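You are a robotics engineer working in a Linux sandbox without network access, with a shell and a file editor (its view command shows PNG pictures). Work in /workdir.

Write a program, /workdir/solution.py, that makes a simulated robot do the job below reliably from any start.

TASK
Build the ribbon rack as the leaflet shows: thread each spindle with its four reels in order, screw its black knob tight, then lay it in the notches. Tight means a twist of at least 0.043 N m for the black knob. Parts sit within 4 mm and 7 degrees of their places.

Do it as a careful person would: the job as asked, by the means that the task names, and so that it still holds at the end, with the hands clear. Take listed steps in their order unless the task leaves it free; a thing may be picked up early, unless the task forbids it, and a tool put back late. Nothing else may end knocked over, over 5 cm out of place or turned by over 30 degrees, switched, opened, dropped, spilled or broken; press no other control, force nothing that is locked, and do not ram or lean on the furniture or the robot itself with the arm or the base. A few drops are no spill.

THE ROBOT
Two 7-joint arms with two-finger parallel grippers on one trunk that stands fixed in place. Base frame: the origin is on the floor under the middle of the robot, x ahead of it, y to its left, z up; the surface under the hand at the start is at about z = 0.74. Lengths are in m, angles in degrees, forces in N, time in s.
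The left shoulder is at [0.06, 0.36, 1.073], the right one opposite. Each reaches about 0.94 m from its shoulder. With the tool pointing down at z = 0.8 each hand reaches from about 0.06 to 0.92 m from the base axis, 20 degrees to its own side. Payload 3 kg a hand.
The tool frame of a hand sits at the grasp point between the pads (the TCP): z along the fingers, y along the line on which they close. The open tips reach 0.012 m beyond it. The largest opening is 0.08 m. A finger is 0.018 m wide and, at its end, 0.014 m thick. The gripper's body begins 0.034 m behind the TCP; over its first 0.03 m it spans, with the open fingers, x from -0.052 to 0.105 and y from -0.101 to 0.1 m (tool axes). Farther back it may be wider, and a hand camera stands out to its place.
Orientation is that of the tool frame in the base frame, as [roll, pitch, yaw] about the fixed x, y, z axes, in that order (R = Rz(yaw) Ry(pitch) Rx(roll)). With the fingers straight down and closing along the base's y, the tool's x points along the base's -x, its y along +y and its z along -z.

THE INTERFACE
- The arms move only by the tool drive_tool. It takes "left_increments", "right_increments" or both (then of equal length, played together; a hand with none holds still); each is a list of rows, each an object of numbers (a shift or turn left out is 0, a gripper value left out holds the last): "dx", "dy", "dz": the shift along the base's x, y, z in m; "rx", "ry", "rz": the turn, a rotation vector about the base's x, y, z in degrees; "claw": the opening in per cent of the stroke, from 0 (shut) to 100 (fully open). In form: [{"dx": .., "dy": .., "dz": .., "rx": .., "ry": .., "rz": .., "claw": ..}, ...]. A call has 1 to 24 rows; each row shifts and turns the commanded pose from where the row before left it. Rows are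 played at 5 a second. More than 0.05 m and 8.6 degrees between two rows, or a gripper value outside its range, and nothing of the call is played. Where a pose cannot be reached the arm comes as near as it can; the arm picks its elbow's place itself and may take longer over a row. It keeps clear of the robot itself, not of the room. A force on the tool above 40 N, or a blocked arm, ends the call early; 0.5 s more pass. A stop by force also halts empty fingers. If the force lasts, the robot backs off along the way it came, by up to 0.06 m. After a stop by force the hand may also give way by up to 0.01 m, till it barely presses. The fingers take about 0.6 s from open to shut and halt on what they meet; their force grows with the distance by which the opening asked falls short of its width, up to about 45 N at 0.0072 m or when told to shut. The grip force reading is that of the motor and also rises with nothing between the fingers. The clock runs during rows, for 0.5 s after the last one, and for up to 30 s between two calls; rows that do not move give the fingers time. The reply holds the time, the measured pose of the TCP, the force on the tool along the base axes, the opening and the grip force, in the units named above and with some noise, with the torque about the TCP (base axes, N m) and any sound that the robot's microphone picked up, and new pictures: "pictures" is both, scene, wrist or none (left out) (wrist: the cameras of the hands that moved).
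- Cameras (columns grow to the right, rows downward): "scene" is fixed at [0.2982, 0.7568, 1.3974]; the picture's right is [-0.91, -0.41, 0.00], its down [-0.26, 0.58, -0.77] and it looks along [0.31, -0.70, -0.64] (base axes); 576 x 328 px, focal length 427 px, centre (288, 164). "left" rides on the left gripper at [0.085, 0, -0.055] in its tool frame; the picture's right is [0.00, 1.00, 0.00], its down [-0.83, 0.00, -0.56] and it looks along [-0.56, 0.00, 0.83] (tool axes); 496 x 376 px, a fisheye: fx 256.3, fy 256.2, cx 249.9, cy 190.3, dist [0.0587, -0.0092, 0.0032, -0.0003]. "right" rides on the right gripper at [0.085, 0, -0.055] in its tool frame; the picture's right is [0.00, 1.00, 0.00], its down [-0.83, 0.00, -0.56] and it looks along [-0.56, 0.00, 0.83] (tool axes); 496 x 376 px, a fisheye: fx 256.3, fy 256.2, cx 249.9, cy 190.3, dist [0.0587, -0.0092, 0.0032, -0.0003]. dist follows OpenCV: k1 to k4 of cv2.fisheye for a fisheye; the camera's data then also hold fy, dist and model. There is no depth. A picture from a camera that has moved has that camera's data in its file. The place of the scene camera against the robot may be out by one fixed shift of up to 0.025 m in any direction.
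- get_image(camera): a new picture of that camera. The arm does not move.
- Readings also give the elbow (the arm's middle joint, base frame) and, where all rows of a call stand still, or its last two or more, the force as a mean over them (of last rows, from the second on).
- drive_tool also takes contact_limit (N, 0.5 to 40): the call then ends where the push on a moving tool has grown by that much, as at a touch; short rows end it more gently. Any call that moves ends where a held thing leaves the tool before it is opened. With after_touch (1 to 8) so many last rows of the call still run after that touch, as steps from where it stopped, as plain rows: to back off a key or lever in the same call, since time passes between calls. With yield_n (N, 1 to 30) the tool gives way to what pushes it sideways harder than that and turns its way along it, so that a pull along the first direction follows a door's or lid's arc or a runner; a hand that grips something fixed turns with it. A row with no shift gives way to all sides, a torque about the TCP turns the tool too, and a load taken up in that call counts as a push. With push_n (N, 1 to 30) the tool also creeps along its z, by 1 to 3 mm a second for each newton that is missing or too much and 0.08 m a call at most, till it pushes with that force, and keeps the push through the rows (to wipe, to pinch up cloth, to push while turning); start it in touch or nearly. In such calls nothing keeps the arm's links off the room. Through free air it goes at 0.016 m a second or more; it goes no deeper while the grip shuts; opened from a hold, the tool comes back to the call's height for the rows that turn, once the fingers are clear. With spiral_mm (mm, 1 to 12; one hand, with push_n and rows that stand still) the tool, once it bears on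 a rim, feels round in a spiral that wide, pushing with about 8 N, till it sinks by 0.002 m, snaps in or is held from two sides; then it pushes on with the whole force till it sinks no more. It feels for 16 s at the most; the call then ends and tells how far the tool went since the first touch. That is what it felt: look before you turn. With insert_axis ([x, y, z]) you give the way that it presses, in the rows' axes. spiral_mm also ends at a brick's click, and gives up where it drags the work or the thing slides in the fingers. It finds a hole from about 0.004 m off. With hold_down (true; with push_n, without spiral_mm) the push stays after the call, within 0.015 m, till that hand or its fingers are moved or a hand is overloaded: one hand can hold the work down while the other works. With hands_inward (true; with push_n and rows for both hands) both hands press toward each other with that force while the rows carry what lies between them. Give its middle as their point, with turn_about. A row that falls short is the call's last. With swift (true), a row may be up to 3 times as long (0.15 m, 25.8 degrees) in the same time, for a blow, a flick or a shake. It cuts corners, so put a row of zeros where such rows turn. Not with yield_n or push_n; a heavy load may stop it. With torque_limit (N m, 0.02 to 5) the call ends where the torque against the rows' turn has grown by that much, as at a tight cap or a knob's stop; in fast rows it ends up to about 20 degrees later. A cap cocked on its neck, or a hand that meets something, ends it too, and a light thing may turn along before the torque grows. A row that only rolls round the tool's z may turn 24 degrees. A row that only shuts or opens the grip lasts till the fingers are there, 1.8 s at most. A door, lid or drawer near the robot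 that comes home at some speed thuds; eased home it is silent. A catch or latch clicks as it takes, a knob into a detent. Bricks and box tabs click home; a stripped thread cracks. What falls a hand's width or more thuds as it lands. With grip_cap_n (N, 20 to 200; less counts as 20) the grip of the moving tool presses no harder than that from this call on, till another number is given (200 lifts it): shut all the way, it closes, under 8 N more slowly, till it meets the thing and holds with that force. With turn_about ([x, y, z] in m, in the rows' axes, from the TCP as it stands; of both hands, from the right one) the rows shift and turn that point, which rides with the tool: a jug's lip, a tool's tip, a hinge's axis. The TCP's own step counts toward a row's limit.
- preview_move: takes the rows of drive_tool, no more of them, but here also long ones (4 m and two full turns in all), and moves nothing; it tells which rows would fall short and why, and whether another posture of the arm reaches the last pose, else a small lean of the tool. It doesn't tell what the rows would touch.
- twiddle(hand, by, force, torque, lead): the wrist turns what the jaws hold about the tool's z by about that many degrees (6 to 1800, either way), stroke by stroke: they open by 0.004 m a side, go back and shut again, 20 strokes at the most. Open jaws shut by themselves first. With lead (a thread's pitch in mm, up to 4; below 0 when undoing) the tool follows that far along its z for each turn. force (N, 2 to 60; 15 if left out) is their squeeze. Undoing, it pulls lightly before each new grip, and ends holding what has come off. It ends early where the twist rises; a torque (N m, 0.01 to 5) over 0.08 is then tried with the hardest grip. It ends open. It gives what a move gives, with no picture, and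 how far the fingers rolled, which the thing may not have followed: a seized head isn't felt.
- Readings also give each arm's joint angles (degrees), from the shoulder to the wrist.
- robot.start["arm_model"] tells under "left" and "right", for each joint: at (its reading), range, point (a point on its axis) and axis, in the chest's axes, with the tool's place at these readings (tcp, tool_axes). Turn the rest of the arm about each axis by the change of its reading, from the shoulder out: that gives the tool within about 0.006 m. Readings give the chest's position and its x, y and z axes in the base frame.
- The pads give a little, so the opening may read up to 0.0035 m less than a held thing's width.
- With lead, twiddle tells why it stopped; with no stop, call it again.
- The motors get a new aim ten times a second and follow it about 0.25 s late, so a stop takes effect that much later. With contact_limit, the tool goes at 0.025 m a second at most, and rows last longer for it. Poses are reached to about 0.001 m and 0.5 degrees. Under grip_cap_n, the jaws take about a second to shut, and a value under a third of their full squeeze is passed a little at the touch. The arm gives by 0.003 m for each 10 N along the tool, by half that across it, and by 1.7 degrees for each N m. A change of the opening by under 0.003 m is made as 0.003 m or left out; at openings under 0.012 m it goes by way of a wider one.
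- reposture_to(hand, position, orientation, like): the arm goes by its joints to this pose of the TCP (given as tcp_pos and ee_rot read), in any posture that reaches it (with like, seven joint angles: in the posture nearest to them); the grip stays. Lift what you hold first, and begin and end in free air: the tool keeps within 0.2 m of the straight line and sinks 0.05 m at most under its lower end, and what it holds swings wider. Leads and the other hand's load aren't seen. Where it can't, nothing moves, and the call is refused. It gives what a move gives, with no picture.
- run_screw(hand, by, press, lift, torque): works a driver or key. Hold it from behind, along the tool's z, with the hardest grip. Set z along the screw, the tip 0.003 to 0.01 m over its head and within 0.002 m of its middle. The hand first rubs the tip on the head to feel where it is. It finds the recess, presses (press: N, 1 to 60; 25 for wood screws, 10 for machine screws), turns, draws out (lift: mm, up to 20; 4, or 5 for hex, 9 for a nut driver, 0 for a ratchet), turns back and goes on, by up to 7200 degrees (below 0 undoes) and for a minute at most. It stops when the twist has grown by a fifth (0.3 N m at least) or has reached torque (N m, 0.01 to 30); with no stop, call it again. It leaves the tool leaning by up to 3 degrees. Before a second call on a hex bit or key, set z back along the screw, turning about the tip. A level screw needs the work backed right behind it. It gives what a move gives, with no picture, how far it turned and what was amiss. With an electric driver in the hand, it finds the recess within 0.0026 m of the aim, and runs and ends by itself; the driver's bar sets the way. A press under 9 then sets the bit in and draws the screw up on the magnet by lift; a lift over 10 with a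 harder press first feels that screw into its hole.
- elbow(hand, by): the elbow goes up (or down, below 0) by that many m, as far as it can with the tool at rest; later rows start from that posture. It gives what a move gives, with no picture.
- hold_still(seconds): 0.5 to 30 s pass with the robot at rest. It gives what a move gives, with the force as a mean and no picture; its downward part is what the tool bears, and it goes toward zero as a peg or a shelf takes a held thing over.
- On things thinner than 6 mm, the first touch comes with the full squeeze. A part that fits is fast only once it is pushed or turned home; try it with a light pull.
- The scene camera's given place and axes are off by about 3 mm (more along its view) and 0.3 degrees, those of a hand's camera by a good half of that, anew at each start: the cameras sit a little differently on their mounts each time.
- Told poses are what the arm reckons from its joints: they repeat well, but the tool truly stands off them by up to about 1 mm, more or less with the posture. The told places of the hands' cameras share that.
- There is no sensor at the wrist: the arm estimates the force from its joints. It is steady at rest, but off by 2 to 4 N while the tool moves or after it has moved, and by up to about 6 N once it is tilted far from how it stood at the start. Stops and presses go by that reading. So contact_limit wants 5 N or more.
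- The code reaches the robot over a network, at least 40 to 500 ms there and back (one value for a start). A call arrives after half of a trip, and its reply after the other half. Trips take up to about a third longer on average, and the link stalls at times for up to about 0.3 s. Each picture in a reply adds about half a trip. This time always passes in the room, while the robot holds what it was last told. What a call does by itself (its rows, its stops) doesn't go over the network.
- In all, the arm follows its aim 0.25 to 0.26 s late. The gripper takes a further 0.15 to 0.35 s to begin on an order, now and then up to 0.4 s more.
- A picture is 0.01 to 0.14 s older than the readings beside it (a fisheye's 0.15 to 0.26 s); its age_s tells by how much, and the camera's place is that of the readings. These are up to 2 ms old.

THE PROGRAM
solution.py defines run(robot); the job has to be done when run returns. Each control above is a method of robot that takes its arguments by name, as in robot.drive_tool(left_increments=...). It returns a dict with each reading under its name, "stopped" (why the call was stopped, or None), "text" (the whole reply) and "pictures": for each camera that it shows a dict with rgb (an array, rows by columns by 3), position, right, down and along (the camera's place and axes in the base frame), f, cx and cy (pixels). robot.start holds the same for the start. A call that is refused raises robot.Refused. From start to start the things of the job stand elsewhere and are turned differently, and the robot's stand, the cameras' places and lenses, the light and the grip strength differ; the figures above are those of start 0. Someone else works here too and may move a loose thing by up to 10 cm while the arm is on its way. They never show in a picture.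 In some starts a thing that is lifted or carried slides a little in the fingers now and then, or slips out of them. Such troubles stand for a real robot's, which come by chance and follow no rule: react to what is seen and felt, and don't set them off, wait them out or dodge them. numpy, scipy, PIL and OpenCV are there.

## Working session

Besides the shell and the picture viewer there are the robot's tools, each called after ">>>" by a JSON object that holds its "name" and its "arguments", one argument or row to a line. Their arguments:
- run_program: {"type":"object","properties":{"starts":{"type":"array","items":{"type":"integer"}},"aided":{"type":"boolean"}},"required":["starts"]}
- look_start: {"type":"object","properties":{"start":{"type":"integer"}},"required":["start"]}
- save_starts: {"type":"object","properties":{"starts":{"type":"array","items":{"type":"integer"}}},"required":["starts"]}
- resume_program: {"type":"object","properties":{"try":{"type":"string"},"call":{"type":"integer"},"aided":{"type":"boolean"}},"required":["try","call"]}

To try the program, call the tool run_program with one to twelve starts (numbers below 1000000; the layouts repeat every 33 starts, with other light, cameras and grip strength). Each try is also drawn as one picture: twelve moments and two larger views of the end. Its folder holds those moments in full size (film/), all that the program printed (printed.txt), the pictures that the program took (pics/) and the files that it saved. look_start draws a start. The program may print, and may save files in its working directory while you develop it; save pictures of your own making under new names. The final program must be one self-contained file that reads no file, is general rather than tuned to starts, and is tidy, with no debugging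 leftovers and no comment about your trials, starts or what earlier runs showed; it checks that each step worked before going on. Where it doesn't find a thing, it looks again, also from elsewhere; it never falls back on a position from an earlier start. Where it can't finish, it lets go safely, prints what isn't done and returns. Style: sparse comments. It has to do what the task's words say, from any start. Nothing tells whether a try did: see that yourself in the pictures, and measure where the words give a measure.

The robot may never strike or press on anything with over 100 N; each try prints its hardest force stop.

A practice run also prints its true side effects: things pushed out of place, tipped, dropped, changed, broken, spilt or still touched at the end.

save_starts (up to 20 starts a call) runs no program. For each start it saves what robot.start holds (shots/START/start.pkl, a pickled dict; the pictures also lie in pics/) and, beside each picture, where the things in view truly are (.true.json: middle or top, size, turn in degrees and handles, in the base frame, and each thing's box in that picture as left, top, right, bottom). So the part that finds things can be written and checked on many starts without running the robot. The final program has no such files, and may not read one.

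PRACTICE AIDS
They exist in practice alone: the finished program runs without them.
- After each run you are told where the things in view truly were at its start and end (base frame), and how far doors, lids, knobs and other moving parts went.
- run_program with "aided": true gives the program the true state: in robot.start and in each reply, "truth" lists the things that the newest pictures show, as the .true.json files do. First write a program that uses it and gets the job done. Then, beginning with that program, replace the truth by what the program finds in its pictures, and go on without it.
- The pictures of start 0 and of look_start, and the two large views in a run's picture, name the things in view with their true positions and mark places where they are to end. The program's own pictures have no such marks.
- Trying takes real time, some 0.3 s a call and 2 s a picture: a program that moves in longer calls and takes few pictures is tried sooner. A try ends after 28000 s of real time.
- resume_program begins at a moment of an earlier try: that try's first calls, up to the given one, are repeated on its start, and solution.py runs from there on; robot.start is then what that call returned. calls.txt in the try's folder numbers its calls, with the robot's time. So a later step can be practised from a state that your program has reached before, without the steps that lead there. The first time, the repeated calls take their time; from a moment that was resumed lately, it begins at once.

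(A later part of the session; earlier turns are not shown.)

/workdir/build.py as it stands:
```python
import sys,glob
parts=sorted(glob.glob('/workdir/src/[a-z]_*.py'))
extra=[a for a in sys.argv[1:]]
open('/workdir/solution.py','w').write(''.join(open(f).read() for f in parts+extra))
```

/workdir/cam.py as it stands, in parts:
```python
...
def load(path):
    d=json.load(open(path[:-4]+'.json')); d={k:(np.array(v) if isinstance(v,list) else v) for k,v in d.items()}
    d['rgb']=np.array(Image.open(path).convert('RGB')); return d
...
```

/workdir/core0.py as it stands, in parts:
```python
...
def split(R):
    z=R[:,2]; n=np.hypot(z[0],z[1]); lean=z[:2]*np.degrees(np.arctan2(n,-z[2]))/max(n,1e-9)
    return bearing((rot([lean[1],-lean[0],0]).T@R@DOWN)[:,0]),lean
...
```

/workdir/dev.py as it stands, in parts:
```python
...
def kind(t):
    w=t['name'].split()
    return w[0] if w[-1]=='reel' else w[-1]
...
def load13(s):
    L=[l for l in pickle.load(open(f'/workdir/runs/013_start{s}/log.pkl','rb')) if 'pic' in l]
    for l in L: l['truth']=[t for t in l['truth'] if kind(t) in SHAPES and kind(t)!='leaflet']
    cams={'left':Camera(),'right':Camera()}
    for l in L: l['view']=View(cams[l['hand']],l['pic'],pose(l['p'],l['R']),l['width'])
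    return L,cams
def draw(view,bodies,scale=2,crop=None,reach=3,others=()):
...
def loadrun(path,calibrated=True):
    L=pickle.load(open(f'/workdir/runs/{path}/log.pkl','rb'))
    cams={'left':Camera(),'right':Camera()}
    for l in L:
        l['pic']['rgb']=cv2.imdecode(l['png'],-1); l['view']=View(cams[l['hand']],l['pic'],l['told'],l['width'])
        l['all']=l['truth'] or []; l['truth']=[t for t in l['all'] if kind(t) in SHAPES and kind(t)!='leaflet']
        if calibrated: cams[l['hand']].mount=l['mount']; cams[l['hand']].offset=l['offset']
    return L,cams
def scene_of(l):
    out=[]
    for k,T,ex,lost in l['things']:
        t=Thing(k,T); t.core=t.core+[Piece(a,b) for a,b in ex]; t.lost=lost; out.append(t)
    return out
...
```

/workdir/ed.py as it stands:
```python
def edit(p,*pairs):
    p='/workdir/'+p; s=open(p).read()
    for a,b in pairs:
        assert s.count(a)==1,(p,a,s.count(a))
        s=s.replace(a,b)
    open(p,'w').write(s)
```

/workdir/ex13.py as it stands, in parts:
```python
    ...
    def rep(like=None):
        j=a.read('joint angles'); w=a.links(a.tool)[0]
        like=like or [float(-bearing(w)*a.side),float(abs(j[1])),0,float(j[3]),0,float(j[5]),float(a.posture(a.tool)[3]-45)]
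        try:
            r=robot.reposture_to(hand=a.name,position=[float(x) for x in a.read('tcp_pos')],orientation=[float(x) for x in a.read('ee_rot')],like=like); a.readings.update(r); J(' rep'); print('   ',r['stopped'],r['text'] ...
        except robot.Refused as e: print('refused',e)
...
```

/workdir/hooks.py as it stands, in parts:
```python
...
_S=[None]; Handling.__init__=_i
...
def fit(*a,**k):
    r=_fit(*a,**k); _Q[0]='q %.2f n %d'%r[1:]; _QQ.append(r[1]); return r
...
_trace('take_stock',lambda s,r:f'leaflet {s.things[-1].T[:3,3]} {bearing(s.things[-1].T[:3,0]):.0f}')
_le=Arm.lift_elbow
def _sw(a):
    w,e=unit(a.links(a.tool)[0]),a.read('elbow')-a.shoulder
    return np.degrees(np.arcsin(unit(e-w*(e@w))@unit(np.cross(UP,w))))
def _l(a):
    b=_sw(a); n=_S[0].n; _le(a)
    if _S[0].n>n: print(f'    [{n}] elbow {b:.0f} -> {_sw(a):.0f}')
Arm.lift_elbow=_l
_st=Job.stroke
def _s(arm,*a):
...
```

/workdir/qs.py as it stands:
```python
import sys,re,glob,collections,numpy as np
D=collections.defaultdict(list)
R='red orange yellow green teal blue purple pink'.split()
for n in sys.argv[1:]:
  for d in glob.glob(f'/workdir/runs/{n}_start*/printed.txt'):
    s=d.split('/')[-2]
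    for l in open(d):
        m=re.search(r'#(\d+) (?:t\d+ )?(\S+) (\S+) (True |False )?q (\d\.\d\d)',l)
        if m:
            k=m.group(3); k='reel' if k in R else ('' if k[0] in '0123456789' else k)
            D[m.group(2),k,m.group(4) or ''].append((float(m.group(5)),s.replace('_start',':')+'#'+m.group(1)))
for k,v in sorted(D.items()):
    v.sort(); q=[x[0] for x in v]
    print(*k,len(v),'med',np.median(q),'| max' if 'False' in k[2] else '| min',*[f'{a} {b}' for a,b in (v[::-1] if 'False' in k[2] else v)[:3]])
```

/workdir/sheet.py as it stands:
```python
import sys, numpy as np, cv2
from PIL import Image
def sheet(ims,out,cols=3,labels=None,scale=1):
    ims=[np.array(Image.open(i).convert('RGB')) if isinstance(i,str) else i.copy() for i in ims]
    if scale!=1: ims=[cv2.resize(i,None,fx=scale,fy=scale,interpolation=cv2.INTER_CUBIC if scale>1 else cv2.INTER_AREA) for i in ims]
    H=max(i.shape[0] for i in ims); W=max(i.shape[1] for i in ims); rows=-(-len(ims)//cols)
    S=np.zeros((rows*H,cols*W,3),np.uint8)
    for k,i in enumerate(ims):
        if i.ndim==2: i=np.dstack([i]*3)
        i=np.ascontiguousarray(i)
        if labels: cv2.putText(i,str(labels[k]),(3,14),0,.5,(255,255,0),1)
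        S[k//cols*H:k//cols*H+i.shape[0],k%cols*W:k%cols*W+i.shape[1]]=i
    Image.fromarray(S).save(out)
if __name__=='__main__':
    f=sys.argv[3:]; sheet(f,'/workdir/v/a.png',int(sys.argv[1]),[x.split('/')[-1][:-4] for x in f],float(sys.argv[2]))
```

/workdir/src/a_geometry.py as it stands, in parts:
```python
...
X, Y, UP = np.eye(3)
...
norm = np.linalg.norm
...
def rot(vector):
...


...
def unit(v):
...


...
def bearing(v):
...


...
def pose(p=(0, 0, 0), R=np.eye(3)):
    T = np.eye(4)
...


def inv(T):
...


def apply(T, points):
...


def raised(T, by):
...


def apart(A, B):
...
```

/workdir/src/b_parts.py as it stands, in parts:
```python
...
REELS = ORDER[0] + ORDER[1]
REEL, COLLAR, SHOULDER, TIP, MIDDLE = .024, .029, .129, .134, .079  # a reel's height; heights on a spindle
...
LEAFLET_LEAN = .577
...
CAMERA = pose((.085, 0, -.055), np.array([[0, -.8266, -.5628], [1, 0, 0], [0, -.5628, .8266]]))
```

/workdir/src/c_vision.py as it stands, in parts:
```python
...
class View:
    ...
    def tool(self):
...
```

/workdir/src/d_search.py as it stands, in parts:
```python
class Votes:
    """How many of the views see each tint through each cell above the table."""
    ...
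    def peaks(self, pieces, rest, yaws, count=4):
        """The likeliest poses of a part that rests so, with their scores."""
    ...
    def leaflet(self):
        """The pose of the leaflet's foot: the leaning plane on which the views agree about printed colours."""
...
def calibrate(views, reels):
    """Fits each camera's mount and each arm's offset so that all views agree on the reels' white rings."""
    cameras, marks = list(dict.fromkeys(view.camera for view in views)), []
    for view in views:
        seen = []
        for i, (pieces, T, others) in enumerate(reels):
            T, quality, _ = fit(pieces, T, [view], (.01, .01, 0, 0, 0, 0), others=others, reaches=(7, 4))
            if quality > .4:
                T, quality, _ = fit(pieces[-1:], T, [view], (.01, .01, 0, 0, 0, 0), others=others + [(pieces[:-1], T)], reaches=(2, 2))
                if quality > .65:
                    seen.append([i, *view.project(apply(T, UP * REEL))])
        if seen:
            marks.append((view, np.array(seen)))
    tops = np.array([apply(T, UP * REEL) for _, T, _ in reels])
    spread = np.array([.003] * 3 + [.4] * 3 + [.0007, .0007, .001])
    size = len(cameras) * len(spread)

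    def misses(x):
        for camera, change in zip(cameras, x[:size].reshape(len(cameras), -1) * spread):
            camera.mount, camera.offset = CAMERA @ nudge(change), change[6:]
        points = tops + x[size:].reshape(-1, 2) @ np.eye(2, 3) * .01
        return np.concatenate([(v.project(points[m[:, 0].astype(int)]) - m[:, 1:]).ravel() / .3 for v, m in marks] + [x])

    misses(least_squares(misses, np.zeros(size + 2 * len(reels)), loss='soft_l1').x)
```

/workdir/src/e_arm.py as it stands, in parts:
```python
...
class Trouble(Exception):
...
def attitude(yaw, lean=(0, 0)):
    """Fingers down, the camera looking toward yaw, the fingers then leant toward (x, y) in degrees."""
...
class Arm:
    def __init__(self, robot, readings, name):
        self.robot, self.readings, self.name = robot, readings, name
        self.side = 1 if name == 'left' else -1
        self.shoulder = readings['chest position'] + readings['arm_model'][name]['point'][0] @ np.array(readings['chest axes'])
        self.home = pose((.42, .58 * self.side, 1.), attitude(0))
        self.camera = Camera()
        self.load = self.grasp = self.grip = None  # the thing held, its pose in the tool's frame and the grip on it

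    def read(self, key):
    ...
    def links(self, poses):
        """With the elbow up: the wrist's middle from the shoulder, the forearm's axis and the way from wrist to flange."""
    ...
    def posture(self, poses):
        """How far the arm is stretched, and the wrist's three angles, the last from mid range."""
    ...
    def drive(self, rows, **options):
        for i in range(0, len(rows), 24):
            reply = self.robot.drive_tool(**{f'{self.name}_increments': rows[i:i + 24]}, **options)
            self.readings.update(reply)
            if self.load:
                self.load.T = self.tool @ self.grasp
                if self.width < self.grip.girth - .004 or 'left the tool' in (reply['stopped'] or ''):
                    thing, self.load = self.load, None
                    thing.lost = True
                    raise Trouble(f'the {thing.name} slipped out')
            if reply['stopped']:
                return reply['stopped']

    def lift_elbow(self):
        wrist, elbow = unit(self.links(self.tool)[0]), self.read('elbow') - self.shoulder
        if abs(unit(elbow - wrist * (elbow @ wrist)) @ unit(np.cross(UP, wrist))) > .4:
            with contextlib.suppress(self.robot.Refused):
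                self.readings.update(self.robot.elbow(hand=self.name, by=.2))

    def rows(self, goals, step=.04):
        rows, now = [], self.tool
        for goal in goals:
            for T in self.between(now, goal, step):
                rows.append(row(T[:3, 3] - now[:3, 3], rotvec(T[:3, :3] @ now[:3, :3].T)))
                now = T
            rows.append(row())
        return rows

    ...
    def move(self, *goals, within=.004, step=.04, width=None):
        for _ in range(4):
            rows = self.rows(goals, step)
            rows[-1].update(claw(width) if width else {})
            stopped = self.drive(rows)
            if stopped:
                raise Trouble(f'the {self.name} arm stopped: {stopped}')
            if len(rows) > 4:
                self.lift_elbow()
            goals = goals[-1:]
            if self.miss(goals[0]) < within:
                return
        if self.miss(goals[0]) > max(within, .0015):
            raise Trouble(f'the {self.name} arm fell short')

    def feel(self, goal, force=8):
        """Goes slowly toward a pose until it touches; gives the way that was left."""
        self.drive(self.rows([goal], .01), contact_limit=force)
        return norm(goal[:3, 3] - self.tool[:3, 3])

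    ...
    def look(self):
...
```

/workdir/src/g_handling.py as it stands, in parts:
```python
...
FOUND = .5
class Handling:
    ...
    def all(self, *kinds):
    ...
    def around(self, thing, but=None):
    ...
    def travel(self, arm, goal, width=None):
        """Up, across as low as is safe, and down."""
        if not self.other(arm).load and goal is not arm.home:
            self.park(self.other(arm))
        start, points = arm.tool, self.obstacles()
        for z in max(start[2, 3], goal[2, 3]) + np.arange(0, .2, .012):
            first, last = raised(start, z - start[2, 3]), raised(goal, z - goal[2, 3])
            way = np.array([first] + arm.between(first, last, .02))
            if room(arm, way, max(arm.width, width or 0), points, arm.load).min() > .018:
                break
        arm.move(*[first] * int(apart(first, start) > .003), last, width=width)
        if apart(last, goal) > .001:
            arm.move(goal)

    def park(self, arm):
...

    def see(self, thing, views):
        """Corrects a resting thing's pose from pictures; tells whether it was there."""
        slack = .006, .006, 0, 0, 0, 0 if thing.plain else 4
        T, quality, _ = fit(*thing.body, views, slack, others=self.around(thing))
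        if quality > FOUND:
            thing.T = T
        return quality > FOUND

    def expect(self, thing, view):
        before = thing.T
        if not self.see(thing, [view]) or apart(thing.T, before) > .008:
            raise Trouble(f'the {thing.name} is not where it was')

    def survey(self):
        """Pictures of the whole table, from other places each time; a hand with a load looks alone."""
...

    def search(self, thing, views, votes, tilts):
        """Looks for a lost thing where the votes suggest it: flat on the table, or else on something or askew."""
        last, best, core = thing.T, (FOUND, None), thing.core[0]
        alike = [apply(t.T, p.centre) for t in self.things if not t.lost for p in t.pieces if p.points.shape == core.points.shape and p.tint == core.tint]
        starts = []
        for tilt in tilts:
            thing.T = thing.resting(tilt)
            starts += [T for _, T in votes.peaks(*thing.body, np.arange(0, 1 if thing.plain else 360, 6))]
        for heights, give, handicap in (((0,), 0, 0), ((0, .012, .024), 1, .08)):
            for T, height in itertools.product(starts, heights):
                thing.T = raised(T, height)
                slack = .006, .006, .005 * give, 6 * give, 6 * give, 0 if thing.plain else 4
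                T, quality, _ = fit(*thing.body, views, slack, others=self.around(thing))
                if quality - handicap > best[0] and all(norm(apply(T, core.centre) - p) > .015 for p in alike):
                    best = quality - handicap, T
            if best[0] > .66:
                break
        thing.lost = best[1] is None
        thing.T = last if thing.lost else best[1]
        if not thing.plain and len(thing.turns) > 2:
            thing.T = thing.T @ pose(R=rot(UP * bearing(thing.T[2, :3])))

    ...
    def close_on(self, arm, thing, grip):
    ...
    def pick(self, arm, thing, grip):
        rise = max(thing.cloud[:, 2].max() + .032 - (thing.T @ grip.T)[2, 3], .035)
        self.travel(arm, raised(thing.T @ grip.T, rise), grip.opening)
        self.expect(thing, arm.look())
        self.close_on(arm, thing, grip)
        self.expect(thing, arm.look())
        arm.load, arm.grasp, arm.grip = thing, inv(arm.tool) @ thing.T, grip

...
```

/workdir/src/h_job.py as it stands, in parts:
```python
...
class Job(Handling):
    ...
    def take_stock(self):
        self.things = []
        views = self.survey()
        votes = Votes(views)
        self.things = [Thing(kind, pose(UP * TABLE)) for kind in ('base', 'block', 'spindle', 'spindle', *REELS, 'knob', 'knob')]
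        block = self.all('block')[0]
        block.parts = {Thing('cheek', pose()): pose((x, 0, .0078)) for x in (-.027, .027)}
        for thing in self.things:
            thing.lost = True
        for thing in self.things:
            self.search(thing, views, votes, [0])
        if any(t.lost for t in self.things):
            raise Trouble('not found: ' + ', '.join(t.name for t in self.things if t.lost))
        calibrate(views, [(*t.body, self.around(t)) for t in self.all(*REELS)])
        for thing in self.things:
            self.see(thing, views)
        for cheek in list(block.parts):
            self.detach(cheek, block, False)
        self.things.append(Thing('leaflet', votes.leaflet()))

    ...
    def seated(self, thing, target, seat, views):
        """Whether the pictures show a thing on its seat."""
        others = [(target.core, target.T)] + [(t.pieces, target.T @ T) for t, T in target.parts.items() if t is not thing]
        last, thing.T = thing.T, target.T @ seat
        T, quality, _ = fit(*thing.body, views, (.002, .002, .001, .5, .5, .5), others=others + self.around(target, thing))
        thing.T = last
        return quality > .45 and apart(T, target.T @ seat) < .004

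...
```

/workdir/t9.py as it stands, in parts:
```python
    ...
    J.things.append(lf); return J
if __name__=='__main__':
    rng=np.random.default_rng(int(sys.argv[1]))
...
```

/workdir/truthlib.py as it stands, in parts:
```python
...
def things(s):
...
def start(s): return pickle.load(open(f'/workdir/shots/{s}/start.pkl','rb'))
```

```bash
cd /workdir; cat > /tmp/s.py <<'E'
exec(open('/workdir/dev.py').read())
ims=[];lab=[]
for path,n,kinds in [('017_start3',131,['base']),('017_start1',150,['base']),('017_start23',143,['base']),('017_start9',58,['knob'])]:
    L,_=loadrun(path); l=L[n]; A=scene_of(l)
    S=[t for t in A if t.kind in kinds and norm(t.T[:2,3]-l['told'][:2,3])<.15]
    oth=[A[l['held']].body] if l['held'] is not None and l['held'] is not False else []
    ims.append(draw(l['view'],[t.body for t in S],1.5,None,others=oth)); lab.append(f'{path} {n}')
sheet(ims,'/workdir/v/a.png',2,lab)
E
python3 /tmp/s.py
```

```text
(no output)
```

View /workdir/v/a.png

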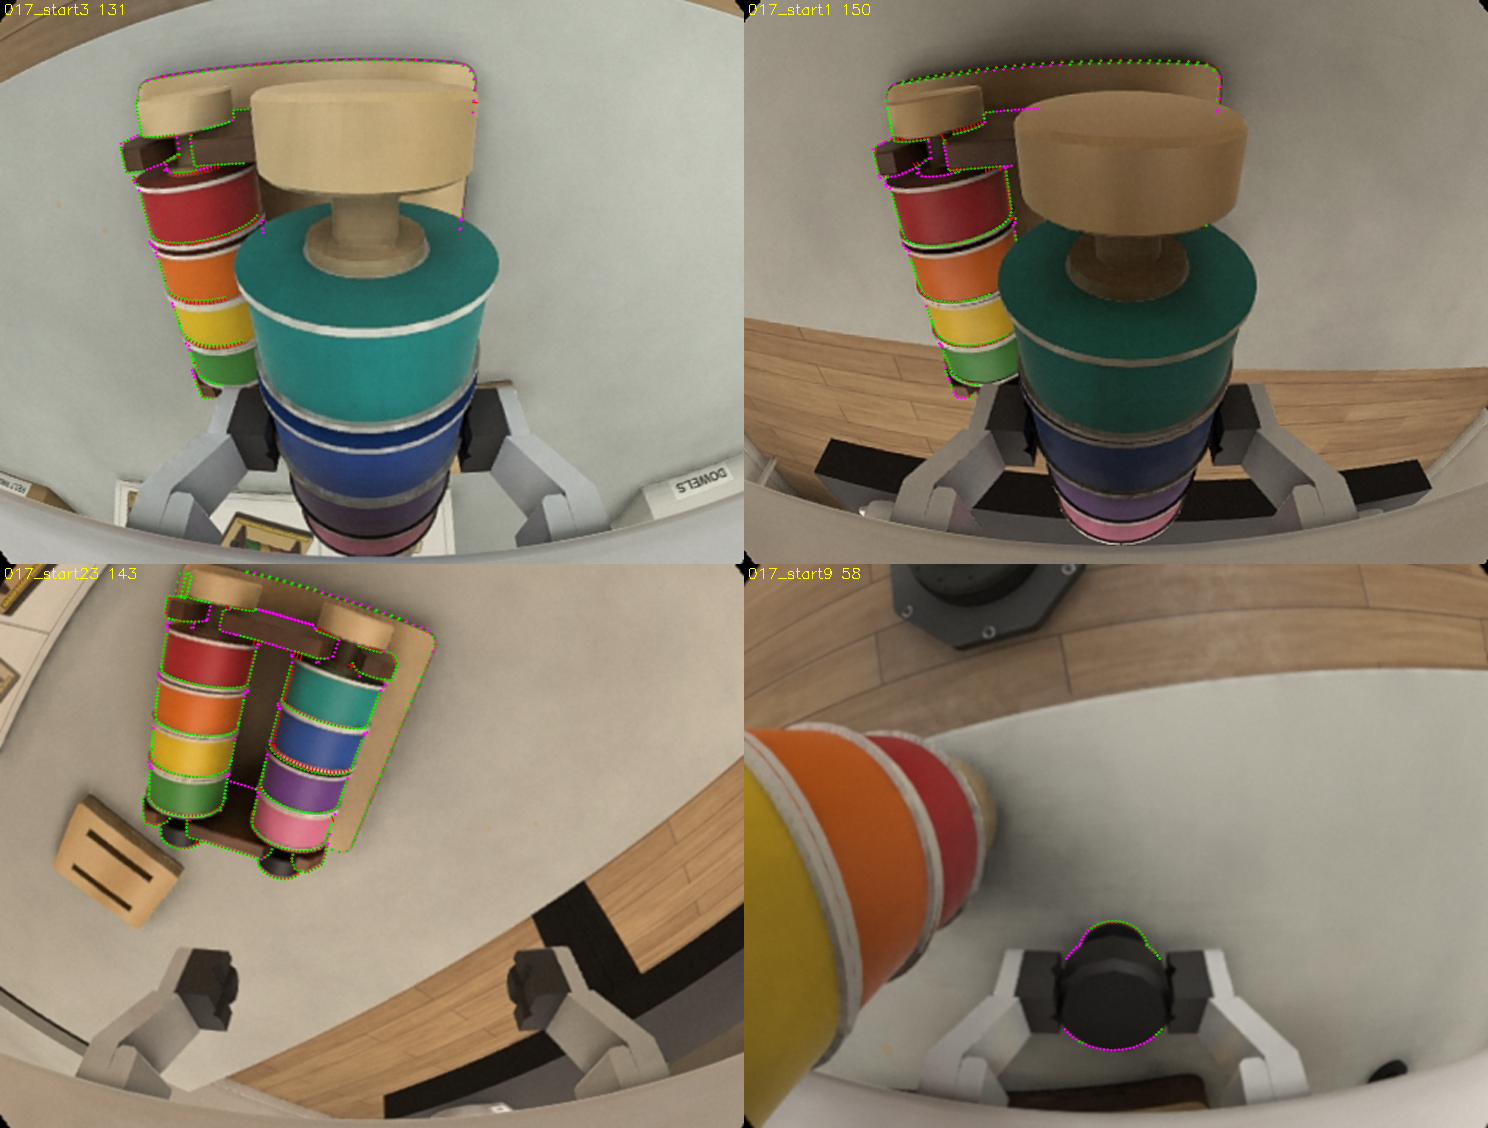

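```bash
cd /workdir; grep -h -E "g/lower base|lower spindle at" runs/017_start*/printed.txt | cut -c1-150 | grep -B1 "lower spindle at" | grep -v "^--"; cat ed.py
```

```text
    #20 g/lower base q 0.65 n 438 moved [ 0.1 -0.   0. ] err [ 1.3  0.3 -0. ]
[110] #24 t175 lower spindle at [ 0.6608 -0.0303  0.7399] dz -0.1 F [-1.   0.1  3.8] err [ 0.7 -0.5 -0.1]
    #63 g/lower base q 0.70 n 245 moved [-0.5  0.9  0. ] err [ 0.8  1.2 -0. ]
[362] #63 t596 lower spindle at [0.5438 0.1727 0.7956] dz 0.1 F [-1.5  0.2  0.8] err [ 1.2  0.8 -0.2]
[388] #67 t631 lower spindle at [0.6597 0.0397 0.74  ] dz -0.0 F [-1.7  1.4  6. ] err [ 0.9  0.7 -0. ]
    #120 g/lower base q 0.62 n 358 moved [0.1 0.7 0. ] err [ 0.5  1.3 -0. ]
[711] #120 t1167 lower spindle at [0.5335 0.2393 0.7947] dz -0.8 F [-1.5 -1.1  3.9] err [ 0.8  1.  -1.1]
    #20 g/lower base q 0.69 n 483 moved [0.1 0.3 0. ] err [ 0.1 -0.4 -0. ]
[116] #24 t163 lower spindle at [ 0.5909 -0.0699  0.7405] dz 0.5 F [-0.2 -1.8  6.5] err [ 0.6 -0.1  0.5]
    #94 g/lower base q 0.77 n 250 moved [ 0.3 -0.3  0. ] err [-0.1 -0.5 -0. ]
[491] #94 t744 lower spindle at [0.6462 0.1674 0.7952] dz -0.3 F [2.8 1.1 1.8] err [ 0.6 -0.5 -0.8]
[515] #98 t780 lower spindle at [ 0.6908 -0.0393  0.74  ] dz 0.0 F [ 0.7 -0.2  2.7] err [ 0.5 -0.7 -0. ]
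    #150 g/lower base q 0.57 n 363 moved [ 0.4 -0.   0. ] err [ 0.1 -0.  -0. ]
[838] #150 t1276 lower spindle at [0.6541 0.1007 0.7959] dz 0.4 F [0.7 2.8 3.4] err [ 0.5 -0.8 -0.3]
    #24 g/lower base q 0.82 n 377 moved [-1.  -0.8  0. ] err [-0.4 -0.7  0. ]
[140] #28 t255 lower spindle at [0.6306 0.1301 0.7396] dz -0.4 F [-1.1  0.6  4.8] err [-0.6 -0.6 -0.4]
    #97 g/lower base q 0.85 n 323 moved [ 0.2 -0.   0. ] err [-0.5 -0.8  0. ]
[500] #97 t935 lower spindle at [ 0.8626 -0.0618  0.7949] dz -0.6 F [-0.5  1.6  1.3] err [-0.8 -1.2 -1.4]
[523] #101 t975 lower spindle at [0.6305 0.1286 0.7397] dz -0.3 F [1.  0.  4.1] err [ 0.2 -1.  -0.3]
    #139 g/lower base q 0.62 n 367 moved [0.9 0.2 0. ] err [ 0.4 -0.6  0. ]
[748] #139 t1411 lower spindle at [ 0.8024 -0.0907  0.7936] dz -1.9 F [ 1.3 -0.5  1.3] err [-1.  -0.1 -2.3]
    #20 g/lower base q 0.84 n 326 moved [-0.2  0.1  0. ] err [-0.4 -0.8 -0. ]
[118] #24 t172 lower spindle at [ 0.7102 -0.0604  0.7397] dz -0.3 F [0.6 0.7 2.6] err [ 0.1 -1.4 -0.3]
    #78 g/lower base q 0.76 n 249 moved [-0.   0.5  0. ] err [-0.3 -0.4 -0. ]
[428] #78 t644 lower spindle at [0.5016 0.1574 0.796 ] dz 0.5 F [-0.1 -1.8  0. ] err [-0.6 -0.7  0. ]
[479] #89 t714 lower spindle at [ 0.61   -0.1507  0.7393] dz -0.7 F [1.4 0.5 3.1] err [-0.7 -1.5 -0.7]
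    #131 g/lower base q 0.56 n 352 moved [0.3 0.4 0. ] err [ 0.1 -0.4 -0. ]
[747] #131 t1135 lower spindle at [0.5077 0.2248 0.7952] dz -0.3 F [-0.3  0.8  4.4] err [-0.6 -0.6 -0.4]
    #90 g/lower base q 0.79 n 478 moved [0.1 0.2 0. ] err [-0.2  0.7  0. ]
[396] #94 t722 lower spindle at [0.5707 0.169  0.7402] dz 0.2 F [-0.9 -1.3  4.7] err [ 0.5 -0.5  0.2]
    #93 g/lower base q 0.75 n 250 moved [-0.3  0.6  0. ] err [-0.2  0.7  0. ]
[482] #93 t801 lower spindle at [0.6945 0.2199 0.7948] dz -0.7 F [0.2 2.2 3.3] err [-0.5 -0.1 -1. ]
[504] #97 t831 lower spindle at [ 0.6296 -0.0403  0.7391] dz -0.9 F [0.4 1.  4.5] err [-0.3 -0.5 -0.9]
    #146 g/lower base q 0.63 n 359 moved [0.6 0.2 0. ] err [0.6 0.4 0. ]
[820] #146 t1343 lower spindle at [0.7635 0.2194 0.7952] dz -0.3 F [-0.9  1.3  2.2] err [ 0.6 -0.6 -0.9]
def edit(p,*pairs):
    p='/workdir/'+p; s=open(p).read()
    for a,b in pairs:
        assert s.count(a)==1,(p,a,s.count(a))
        s=s.replace(a,b)
    open(p,'w').write(s)
```

```bash
cd /workdir; python3 - <<'E'
from ed import edit
edit('src/e_arm.py',
("pose((.42, .58 * self.side, 1.), attitude(0))","pose((.52, .66 * self.side, 1.), attitude(0))"),
("""    def lift_elbow(self):
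        wrist, elbow = unit(self.links(self.tool)[0]), self.read('elbow') - self.shoulder
        if abs(unit(elbow - wrist * (elbow @ wrist)) @ unit(np.cross(UP, wrist))) > .4:
            with contextlib.suppress(self.robot.Refused):
                self.readings.update(self.robot.elbow(hand=self.name, by=.2))

    def rows(""","""    def rows("""),
("""            if len(rows) > 4:
                self.lift_elbow()
""",""),
("""    def feel(self""","""    def straighten(self, where):
        \"\"\"If the elbow has drifted aside, goes to a pose in free air and brings it back up there.\"\"\"
        joints = self.read('joint angles')
        if abs(joints[2]) > 28:
            self.move(where, within=.05)
            like = [-bearing(self.links(self.tool)[0]) * self.side, 25, 0, joints[3], 0, joints[5], self.posture(self.tool)[3] - 45]
            with contextlib.suppress(self.robot.Refused):
                self.readings.update(self.robot.reposture_to(
                    hand=self.name, position=self.read('tcp_pos').tolist(), orientation=self.read('ee_rot').tolist(), like=list(map(float, like))))

    def feel(self"""))
edit('src/g_handling.py',
("""        arm.move(*[first] * int(apart(first, start) > .003), last, width=width)""",
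"""        arm.straighten(raised(first, .03))
        arm.move(*[first] * int(apart(first, arm.tool) > .003), last, width=width)"""),
("""    def see(self, thing, views):""","""    def see(self, thing, views, enough=FOUND):"""),
("""        if quality > FOUND:
            thing.T = T
        return quality > FOUND
""","""        if quality > enough:
            thing.T = T
        return quality > enough
"""),
("""        if not self.see(thing, [view]) or apart(thing.T, before) > .008:
""","""        if not self.see(thing, [view], .42) or apart(thing.T, before) > .008:
            thing.lost = True
"""),
("""        self.close_on(arm, thing, grip)
        self.expect(thing, arm.look())
""","""        self.close_on(arm, thing, grip)
        self.see(thing, [arm.look()])
"""),
("""    def search(self, thing, views, votes, tilts):""","""    def search(self, thing, views, votes, tilts, askew=True):"""),
("""        starts = []
        for tilt""","""        starts = [last] * askew
        for tilt"""),
("""            if best[0] > .66:
""","""            if best[0] > .66 or not askew:
"""))
edit('src/h_job.py',
("""        for thing in self.things:
            thing.lost = True
        for thing in self.things:
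            self.search(thing, views, votes, [0])
""","""        calibrate(views, [(t.core, T, []) for t in self.all(*REELS) for _, T in votes.peaks(*t.body, [0], 1)])
        for thing in self.things:
            thing.lost = True
        for thing in self.things:
            self.search(thing, views, votes, [0], False)
"""),
("return quality > .45 and apart","return quality > .4 and apart"))
edit('hooks.py',
("""_le=Arm.lift_elbow
def _sw(a):
    w,e=unit(a.links(a.tool)[0]),a.read('elbow')-a.shoulder
    return np.degrees(np.arcsin(unit(e-w*(e@w))@unit(np.cross(UP,w))))
def _l(a):
    b=_sw(a); n=_S[0].n; _le(a)
    if _S[0].n>n: print(f'    [{n}] elbow {b:.0f} -> {_sw(a):.0f}')
Arm.lift_elbow=_l
""","""_le=Arm.straighten
def _l(a,w):
    b=a.read('joint angles'); n=_S[0].n; _le(a,w)
    if _S[0].n>n: print(f'    [{n}] elbow {b[:3]} -> {a.read("joint angles")[:3]}', 'stopped-big' if abs(b[2])>60 else '')
Arm.straighten=_l
"""))
E
cat > t12.py <<'E'
# offline take_stock on logged surveys
exec(open('/workdir/dev.py').read())
import io
for path in sys.argv[1:]:
    L,cams=loadrun(path,False); V=[l['view'] for l in L[:14]]
    J=Job.__new__(Job); J.arms=[]; J.survey=lambda:V; t0=time.time()
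    try: J.take_stock()
    except Trouble as e: print(path,e); continue
    truth={}
    for l in L[:14]:
        for t in l['truth']: truth[tuple(np.round(t['centre'],3))]=t
    out=[]
    for t in J.things[:-1]:
        c=min((u for u in truth.values() if kind(u)==t.kind),key=lambda u:norm(np.array(u['centre'][:2])-t.T[:2,3]))
        out.append((norm(c['centre'][:2]-t.T[:2,3])*1e3,fit(*t.body,V,(.001,.001,0,0,0,0),others=J.around(t))[1],t.kind))
    print(path,'max err %.1f %s'%max(out)[::2],'min q %.2f %s'%min(o[1:] for o in out),'t %.0f'%(time.time()-t0),[((inv(CAMERA)@c.mount)[:3,3]*1e3).round(1) for c in cams.values()])
E
python3 t12.py 017_start31 017_start0 017_start9 017_start23 014_start3
```

```text
017_start31 max err 0.7 purple min q 0.82 cheek t 21 [array([-0.1, -1.8, -2.1]), array([-1. ,  0.7,  2.8])]
017_start0 max err 0.7 teal min q 0.90 cheek t 20 [array([-0.7,  2.4, -3.7]), array([-0.2, -1.1, -0.2])]
017_start9 max err 1.0 cheek min q 0.81 spindle t 21 [array([ 1.4,  0.9, -2.8]), array([-0.5, -0.8, -2.5])]
017_start23 max err 1.7 green min q 0.84 cheek t 20 [array([ 1.1, -2.7,  1.2]), array([ 1.3,  0.3, -1.1])]
014_start3 max err 1.5 knob min q 0.87 cheek t 20 [array([ 2.1, -0.3, -0.1]), array([-0.3, -0.5, -2.7])]
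```

```bash
cd /workdir; python3 - <<'E'
from ed import edit
edit('src/d_search.py',("tops = np.array([apply(T, UP * REEL) for _, T, _ in reels])","tops = np.reshape([apply(T, UP * REEL) for _, T, _ in reels], (-1, 3))"))
edit('src/e_arm.py',("""            reply = self.robot.drive_tool(**{f'{self.name}_increments': rows[i:i + 24]}, **options)
""","""            try:
                reply = self.robot.drive_tool(**{f'{self.name}_increments': rows[i:i + 24]}, **options)
            except self.robot.Refused as refusal:
                raise Trouble(f'a move was refused: {refusal}')
"""))
E
cat > rep.py <<'E'
import sys,re,glob,pickle,numpy as np
# compact report of a run: rep.py NNN [start...]
ORDER='red orange yellow green teal blue purple pink'.split()
def check(truth):
    b=[t for t in truth if 'base' in t['name']]
    if not b: return 'no base'
    b=b[0]; a=np.radians(b['yaw']); R=np.array([[np.cos(a),np.sin(a),0],[-np.sin(a),np.cos(a),0],[0,0,1]]); out={}
    for t in truth:
        p=R@(np.array(t['centre'])-[*b['centre'][:2],0])*1e3; w=t['name'].split()
        if w[-1]=='reel': i=ORDER.index(w[0]); g=[(-36+24*(i%4),-34 if i<4 else 34,795.5)]
        elif w[-1]=='cheek': g=[(s*59,0,781) for s in(1,-1)]
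        elif w[-1]=='knob': g=[(65.5,s*34,795.5) for s in(1,-1)]
        elif w[-1]=='spindle': g=[(-12,s*34,795.5) for s in(1,-1)]
        else: continue
        out.setdefault(w[-1],[]).append(min((p-x for x in np.array(g)),key=np.linalg.norm))
    return ' '.join(f'{k}x{len(v)} {np.array(v)[np.abs(v).argmax(0),range(3)].round(1)}' for k,v in out.items())
if __name__=='__main__':
  for d in sorted(glob.glob(f'/workdir/runs/{sys.argv[1]}_start*'),key=lambda d:int(d.split('start')[1])):
    if sys.argv[2:] and d.split('start')[1] not in sys.argv[2:]: continue
    try: Ls=[l.rstrip() for l in open(d+'/printed.txt') if l.strip()]
    except FileNotFoundError: continue
    print('==',d.split('/')[-1]); rel=[]; n=0
    for i,l in enumerate(Ls):
        q=re.search(r' q (\d\.\d\d)',l); e=re.search(r'err \[(.*)\]',l); m=re.search(r'moved \[(.*?)\]',l); dz=re.search(r'dz (\S+)',l)
        s=re.search(r'stroke .*\] (\S+) spindle (\S+) j7',l)
        if s: rel.append(float(s.group(1))-float(s.group(2)))
        if 'pick spindle' in l and len(rel)>3: print('  turns',(-np.diff(rel)+20)%360//1-20); rel=[]
        big=lambda x,t: x and np.abs(np.array(x.group(1).split(),float)).max()>t
        odd=(q and float(q.group(1))<.53 and 'False' not in l) or big(e,2.6) or big(m,4.9) or (dz and abs(float(dz.group(1)))>2.2)
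        if odd or not l.lstrip().startswith(('[','#')) or 'heard' in l or 'stopped' in l or ' search ' in l:
            n+=1
            if n<22 or i>len(Ls)-4: print(re.sub(r' +',' ',l.strip())[:170])
    try: print('  end',check(pickle.load(open(d+'/log.pkl','rb'))[-1]['truth'] or []))
    except FileNotFoundError: pass
E
python3 rep.py 017 0 23 | tail -22; python3 build.py hooks.py
```

```text
== 017_start0
  turns [284. 285. 284. 284. 285. 130.   0.]
Trouble: the left arm fell short.
  turns [284. 285. 285. 284. 284. 125.   4.]
The rack is built.
cpu 52.08510623 calls 727
  end cheekx2 [0.7 0.7 0. ] spindlex2 [-0.4  0.3  0.5] reelx8 [ 2.1  0.8 -0.5] knobx2 [-0.5  0.6  0.5]
== 017_start23
[179] drive_tool travel/move/drive ['heard: thud', 'stopped in row 9 (right hand): the held thing left the tool; the commanded pose is now the measured one']
Trouble: the orange reel slipped out.
[234] #50 t416 search orange lost False [ 0.6883 -0.2783 0.74 ] tilt 0 err [-0.7 -1.3 0. ]
#61 g/pick green q 0.00 n 166 moved [0. 0. 0.] err [ 73. -35.4 0. ]
Trouble: the green reel is not where it was.
[341] #75 t600 search green lost False [ 0.7251 -0.3411 0.74 ] tilt 0 err [-0.9 -1.1 0. ]
  turns [285. 285. 283. 284. 285. 129.]
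  turns [285. 285. 283. 285. 284. 131.]
[762] #143 t1434 seated cheek True q 0.50 n 308
The rack is built.
cpu 55.49417478 calls 766
  end cheekx2 [ 0.1 -1.2  0. ] spindlex2 [-1.  -1.2  0.5] reelx8 [-3.2 -1.5 -0.5] knobx2 [-1.1 -0.9  0.5]
```

```bash
cd /workdir; cat > ax.py <<'E'
import pickle,glob,sys,numpy as np
ORDER='red orange yellow green teal blue purple pink'.split()
np.set_printoptions(suppress=True)
for d in sorted(glob.glob(f'runs/{sys.argv[1]}_start*')):
    T=pickle.load(open(d+'/log.pkl','rb'))[-1]['truth']
    b=[t for t in T if 'base' in t['name']]
    if not b: continue
    b=b[0]; a=np.radians(b['yaw']); u=np.array([np.cos(a),np.sin(a),0]); v=np.array([-u[1],u[0],0])
    P=lambda t:((np.array(t['centre'])-b['centre'])@np.c_[u,v]*1e3)
    for s in (0,1):
        try:
            sp=[P(t)[0] for t in T if 'spindle' in t['name'] and (P(t)[1]>0)==s][0]
            kn=[P(t)[0] for t in T if 'knob' in t['name'] and (P(t)[1]>0)==s][0]
            r=np.array([[P(t)[0] for t in T if t['name'].startswith(c)][0] for c in ORDER[4*s:4*s+4]])
            print(d,s,'spindle %.1f knob %.1f'%(sp+12,kn-65.5),'on spindle',(r-(sp-67+41+24*np.arange(4))).round(1),'cheeks',[round(P(t)[0],1) for t in T if t['name'].endswith('cheek')])
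        except IndexError: pass
E
python3 ax.py 017; cat start0/pics/000_scene.json | head -c 1500; python3 -c "
import json; d=json.load(open('shots/0/pics/000_scene.true.json')); print(d if isinstance(d,list) and 0 else (d[:3] if isinstance(d,list) else {k:(v[:3] if isinstance(v,list) else v) for k,v in d.items()}))"
```

```text
runs/017_start0 0 spindle 0.2 knob -0.5 on spindle [0.8 3.  3.3 3.5] cheeks [np.float64(59.7), np.float64(-58.5)]
runs/017_start0 1 spindle -0.4 knob -0.1 on spindle [0.8 4.  4.3 4.5] cheeks [np.float64(59.7), np.float64(-58.5)]
runs/017_start1 0 spindle -0.7 knob -0.7 on spindle [0.8 4.  4.2 4.4] cheeks [np.float64(59.4), np.float64(-58.4)]
runs/017_start1 1 spindle -0.6 knob -0.5 on spindle [0.8 1.  3.2 3.4] cheeks [np.float64(59.4), np.float64(-58.4)]
runs/017_start23 0 spindle -0.0 knob -0.1 on spindle [0.5 2.  3.5 3.7] cheeks [np.float64(59.1), np.float64(-59.0)]
runs/017_start23 1 spindle -1.0 knob -1.1 on spindle [ 0.5 -0.2  3.5  3.7] cheeks [np.float64(59.1), np.float64(-59.0)]
runs/017_start3 0 spindle 0.9 knob 0.7 on spindle [-0.1  3.   3.1  3.2] cheeks [np.float64(59.2), np.float64(-59.2)]
runs/017_start3 1 spindle 1.0 knob 0.7 on spindle [-0.2  3.   3.1  3.2] cheeks [np.float64(59.2), np.float64(-59.2)]
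runs/017_start31 0 spindle -221.0 knob -366.5 on spindle [387. 390. 378. 153.] cheeks [np.float64(59.0), np.float64(-59.0)]
runs/017_start9 0 spindle -1.0 knob -1.5 on spindle [1. 3. 3. 4.] cheeks [np.float64(58.0), np.float64(-59.0)]
runs/017_start9 1 spindle -1.0 knob -0.5 on spindle [1. 3. 4. 4.] cheeks [np.float64(58.0), np.float64(-59.0)]
{"position": [0.2982, 0.7568, 1.3974], "right": [-0.913, -0.4079, 0.0], "down": [-0.2599, 0.5819, -0.7706], "along": [0.3143, -0.7036, -0.6373], "f": 427.0, "cx": 288.0, "cy": 164.0, "age_s": 0.085}{'time_s': 0.0, 'things': [{'name': 'rack base', 'centre': [0.616, 0.216, 0.747], 'size': [0.17, 0.164, 0.014], 'yaw': 8.0, 'tilt': 0, 'foot_top_z': [0.74, 0.754], 'box': [198, 176, 298, 250]}, {'name': 'notched cheek', 'centre': [0.749, 0.45, 0.783], 'size': [0.009, 0.12, 0.07], 'yaw': -95.0, 'tilt': 0, 'foot_top_z': [0.747, 0.818], 'box': [92, 234, 151, 285]}, {'name': 'notched cheek', 'centre': [0.744, 0.397, 0.783], 'size': [0.009, 0.12, 0.07], 'yaw': -95.0, 'tilt': 0, 'foot_top_z': [0.747, 0.818], 'box': [115, 215, 171, 263]}]}
```

View /workdir/start0/pics/000_scene.png

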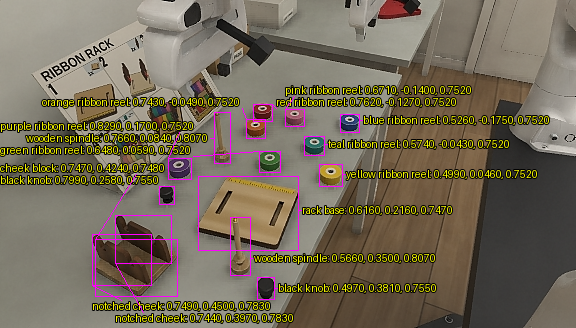

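```bash
cd /workdir; cat > ex14.py <<'E'


def run(robot):
    from PIL import Image
    job=Handling(robot); views=job.survey(); F=Votes(views).leaflet(); print(F[:3,3],bearing(F[:3,0]))
    up=unit(np.array([LEAFLET_LEAN,0,1])); n=np.array([-up[2],0,up[0]])
    k=0
    for y,h,d in [(0,.14,.26),(.13,.10,.14),(0,.10,.14),(-.13,.10,.14),(-.13,.2,.14),(0,.2,.14),(.13,.2,.14)]:
        a=job.arms[0]
        cam=apply(F,Y*y+up*h+n*d); R=F[:3,:3]@attitude(0,(14 if h<.12 else 24,0))
        if h<.12: cam=cam+F[:3,:3]@up*.03
        T=pose(cam-R@CAMERA[:3,3],R)
        try:
            if k==0: a.move(raised(T,.1))
            a.move(T,within=.02)
        except Trouble as e: print(e)
        v=a.look(); Image.fromarray(np.uint8(v.rgb)).save(f'leaf{k}.png'); print(k,a.tool[:3,3]); k+=1
E
python3 build.py ex14.py; python3 - <<'E'
import cv2,numpy as np
r=[]
for s in range(33):
    im=cv2.imread(f'/workdir/shots/{s}/pics/000_left.png',0).astype(np.float32)
    g=np.hypot(cv2.Sobel(im,-1,1,0),cv2.Sobel(im,-1,0,1)); g2=cv2.GaussianBlur(im,(0,0),2); g2=np.hypot(cv2.Sobel(g2,-1,1,0),cv2.Sobel(g2,-1,0,1))
    r.append((round(float(np.percentile(g,99.5)/np.percentile(g2,99.5)),2),round(float(np.median(g)),1),s))
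print(sorted(r)[::-1][:8])
E
```

```text
[(2.8, 11.7, 11), (2.73, 11.0, 15), (2.72, 17.0, 12), (2.72, 12.1, 30), (2.71, 11.7, 2), (2.71, 9.5, 1), (2.71, 8.6, 32), (2.7, 11.4, 27)]
```

>>> {"name": "run_program", "arguments": {
  "starts": [1],
  "aided": true
}}

```text
start 1: the program ran to its end; ended at 109 s after 95 calls; force stops 0; side effects: none; picture: runs/019_start1/film.png
truly, at the start (base frame, m): rack base middle [0.571, 0.125, 0.747], turned -174.0 degrees; notched cheek middle [0.793, 0.291, 0.783], turned -90.0 degrees; notched cheek middle [0.793, 0.237, 0.783], turned -90.0 degrees; wooden spindle middle [0.863, 0.358, 0.807], turned 149.0 degrees; red ribbon reel middle [0.518, -0.176, 0.752], turned 68.0 degrees; orange ribbon reel middle [0.628, -0.154, 0.752], turned 74.0 degrees; yellow ribbon reel middle [0.677, -0.07, 0.752], turned -110.0 degrees; green ribbon reel middle [0.792, -0.043, 0.752], turned 124.0 degrees; wooden spindle middle [0.796, 0.052, 0.807], turned -15.0 degrees; teal ribbon reel middle [0.681, -0.337, 0.752], turned 159.0 degrees; blue ribbon reel middle [0.721, 0.125, 0.752], turned -116.0 degrees; purple ribbon reel middle [0.552, -0.26, 0.752], turned -23.0 degrees; pink ribbon reel middle [0.521, -0.018, 0.752], turned -160.0 degrees; black knob middle [0.607, 0.35, 0.755], turned -149.0 degrees; black knob middle [0.787, 0.416, 0.755], turned 125.0 degrees
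truly, at the end (base frame, m): rack base middle [0.571, 0.125, 0.747], turned -174.0 degrees; notched cheek middle [0.793, 0.291, 0.783], turned -90.0 degrees; notched cheek middle [0.793, 0.237, 0.783], turned -90.0 degrees; wooden spindle middle [0.863, 0.358, 0.807], turned 149.0 degrees; red ribbon reel middle [0.518, -0.176, 0.752], turned 68.0 degrees; orange ribbon reel middle [0.628, -0.154, 0.752], turned 74.0 degrees; yellow ribbon reel middle [0.677, -0.07, 0.752], turned -110.0 degrees; green ribbon reel middle [0.792, -0.043, 0.752], turned 124.0 degrees; wooden spindle middle [0.796, 0.052, 0.807], turned -15.0 degrees; teal ribbon reel middle [0.681, -0.337, 0.752], turned 159.0 degrees; blue ribbon reel middle [0.721, 0.125, 0.752], turned -116.0 degrees; purple ribbon reel middle [0.552, -0.26, 0.752], turned -23.0 degrees; pink ribbon reel middle [0.521, -0.018, 0.752], turned -160.0 degrees; black knob middle [0.607, 0.35, 0.755], turned -149.0 degrees; black knob middle [0.787, 0.416, 0.755], turned 125.0 degrees; leaflet middle [0.997, 0.082, 0.873], turned -89.0 degrees
[0.904 0.06  0.74 ] 2.0
0 [0.8489 0.0585 0.9752]
the left arm fell short
1 [0.8957 0.1348 0.9271]
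the left arm fell short
2 [0.8943 0.1308 0.9241]
the left arm fell short
3 [0.8929 0.1267 0.9231]
the left arm fell short
4 [0.8919 0.1215 0.9242]
the left arm fell short
5 [0.8917 0.1208 0.9253]
the left arm fell short
6 [0.8963 0.1291 0.9299]
```

```bash
cd /workdir; python3 -c "
import cv2,numpy as np
a=[cv2.resize(cv2.imread(f'runs/019_start1/leaf{k}.png'),None,fx=1.6,fy=1.6,interpolation=cv2.INTER_CUBIC) for k in (0,1)]
cv2.imwrite('v/a.png',np.hstack(a))"
```

```text
(no output)
```

View /workdir/v/a.png

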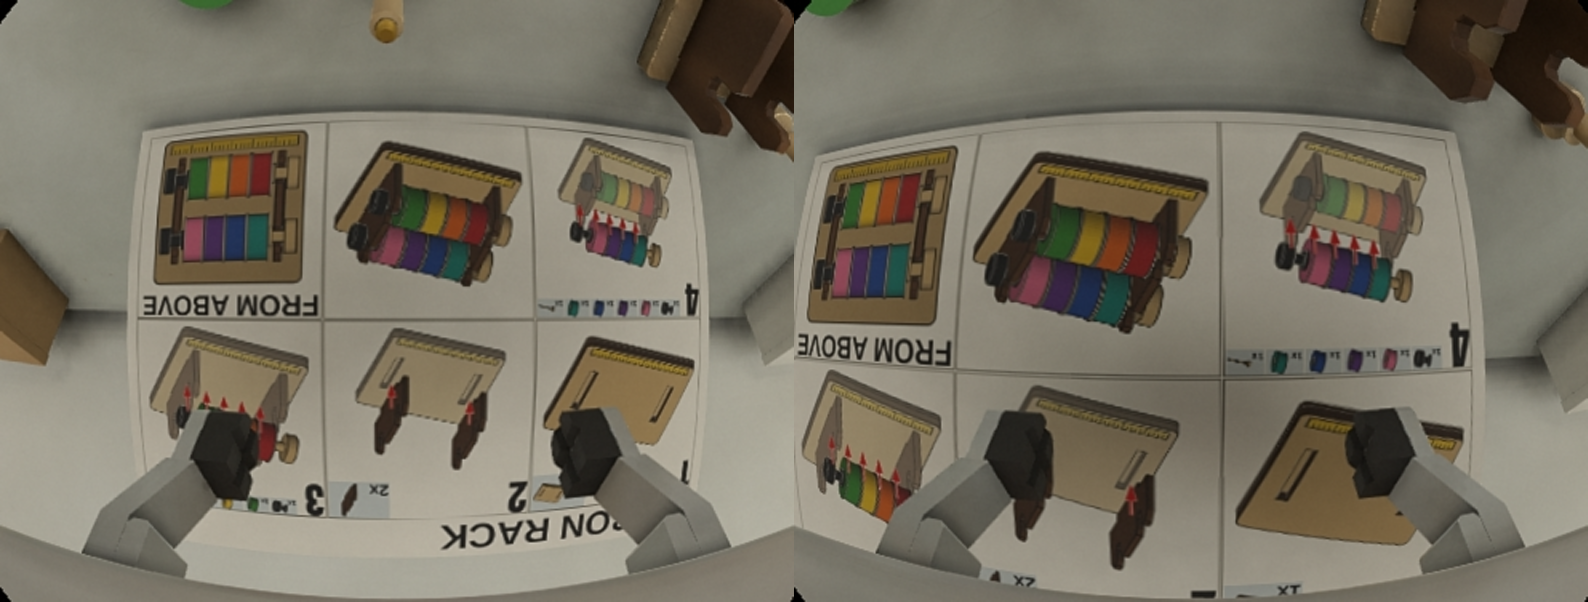

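```bash
cd /workdir; cat > ex14.py <<'E'


def run(robot):
    from PIL import Image
    import pickle
    job=Handling(robot); F=pose((.904,.06,.74),rot(UP*1.)); a=job.arms[1]; job.park(job.arms[0])
    up=unit(np.array([LEAFLET_LEAN,0,1])); n=np.array([-up[2],0,up[0]]); out=[]
    for k,(y,h,d,le) in enumerate([(-.14,.14,.2,24),(-.14,.13,.14,24),(-.14,.12,.125,26)]):
        cam=apply(F,Y*y+up*h+n*d); R=F[:3,:3]@attitude(0,(le,0))
        T=pose(cam-R@CAMERA[:3,3],R)
        try:
            if k==0: a.move(raised(T,.05),within=.02)
            a.feel(T)
        except Trouble as e: print(e)
        v=a.look(); Image.fromarray(np.uint8(v.rgb)).save(f'leaf{k}.png'); print(k,a.tool[:3,3],T[:3,3]); out.append((a.readings['pictures'][a.name],a.told))
    pickle.dump(out,open('leaf.pkl','wb'))
E
python3 build.py ex14.py
```

```text
(no output)
```

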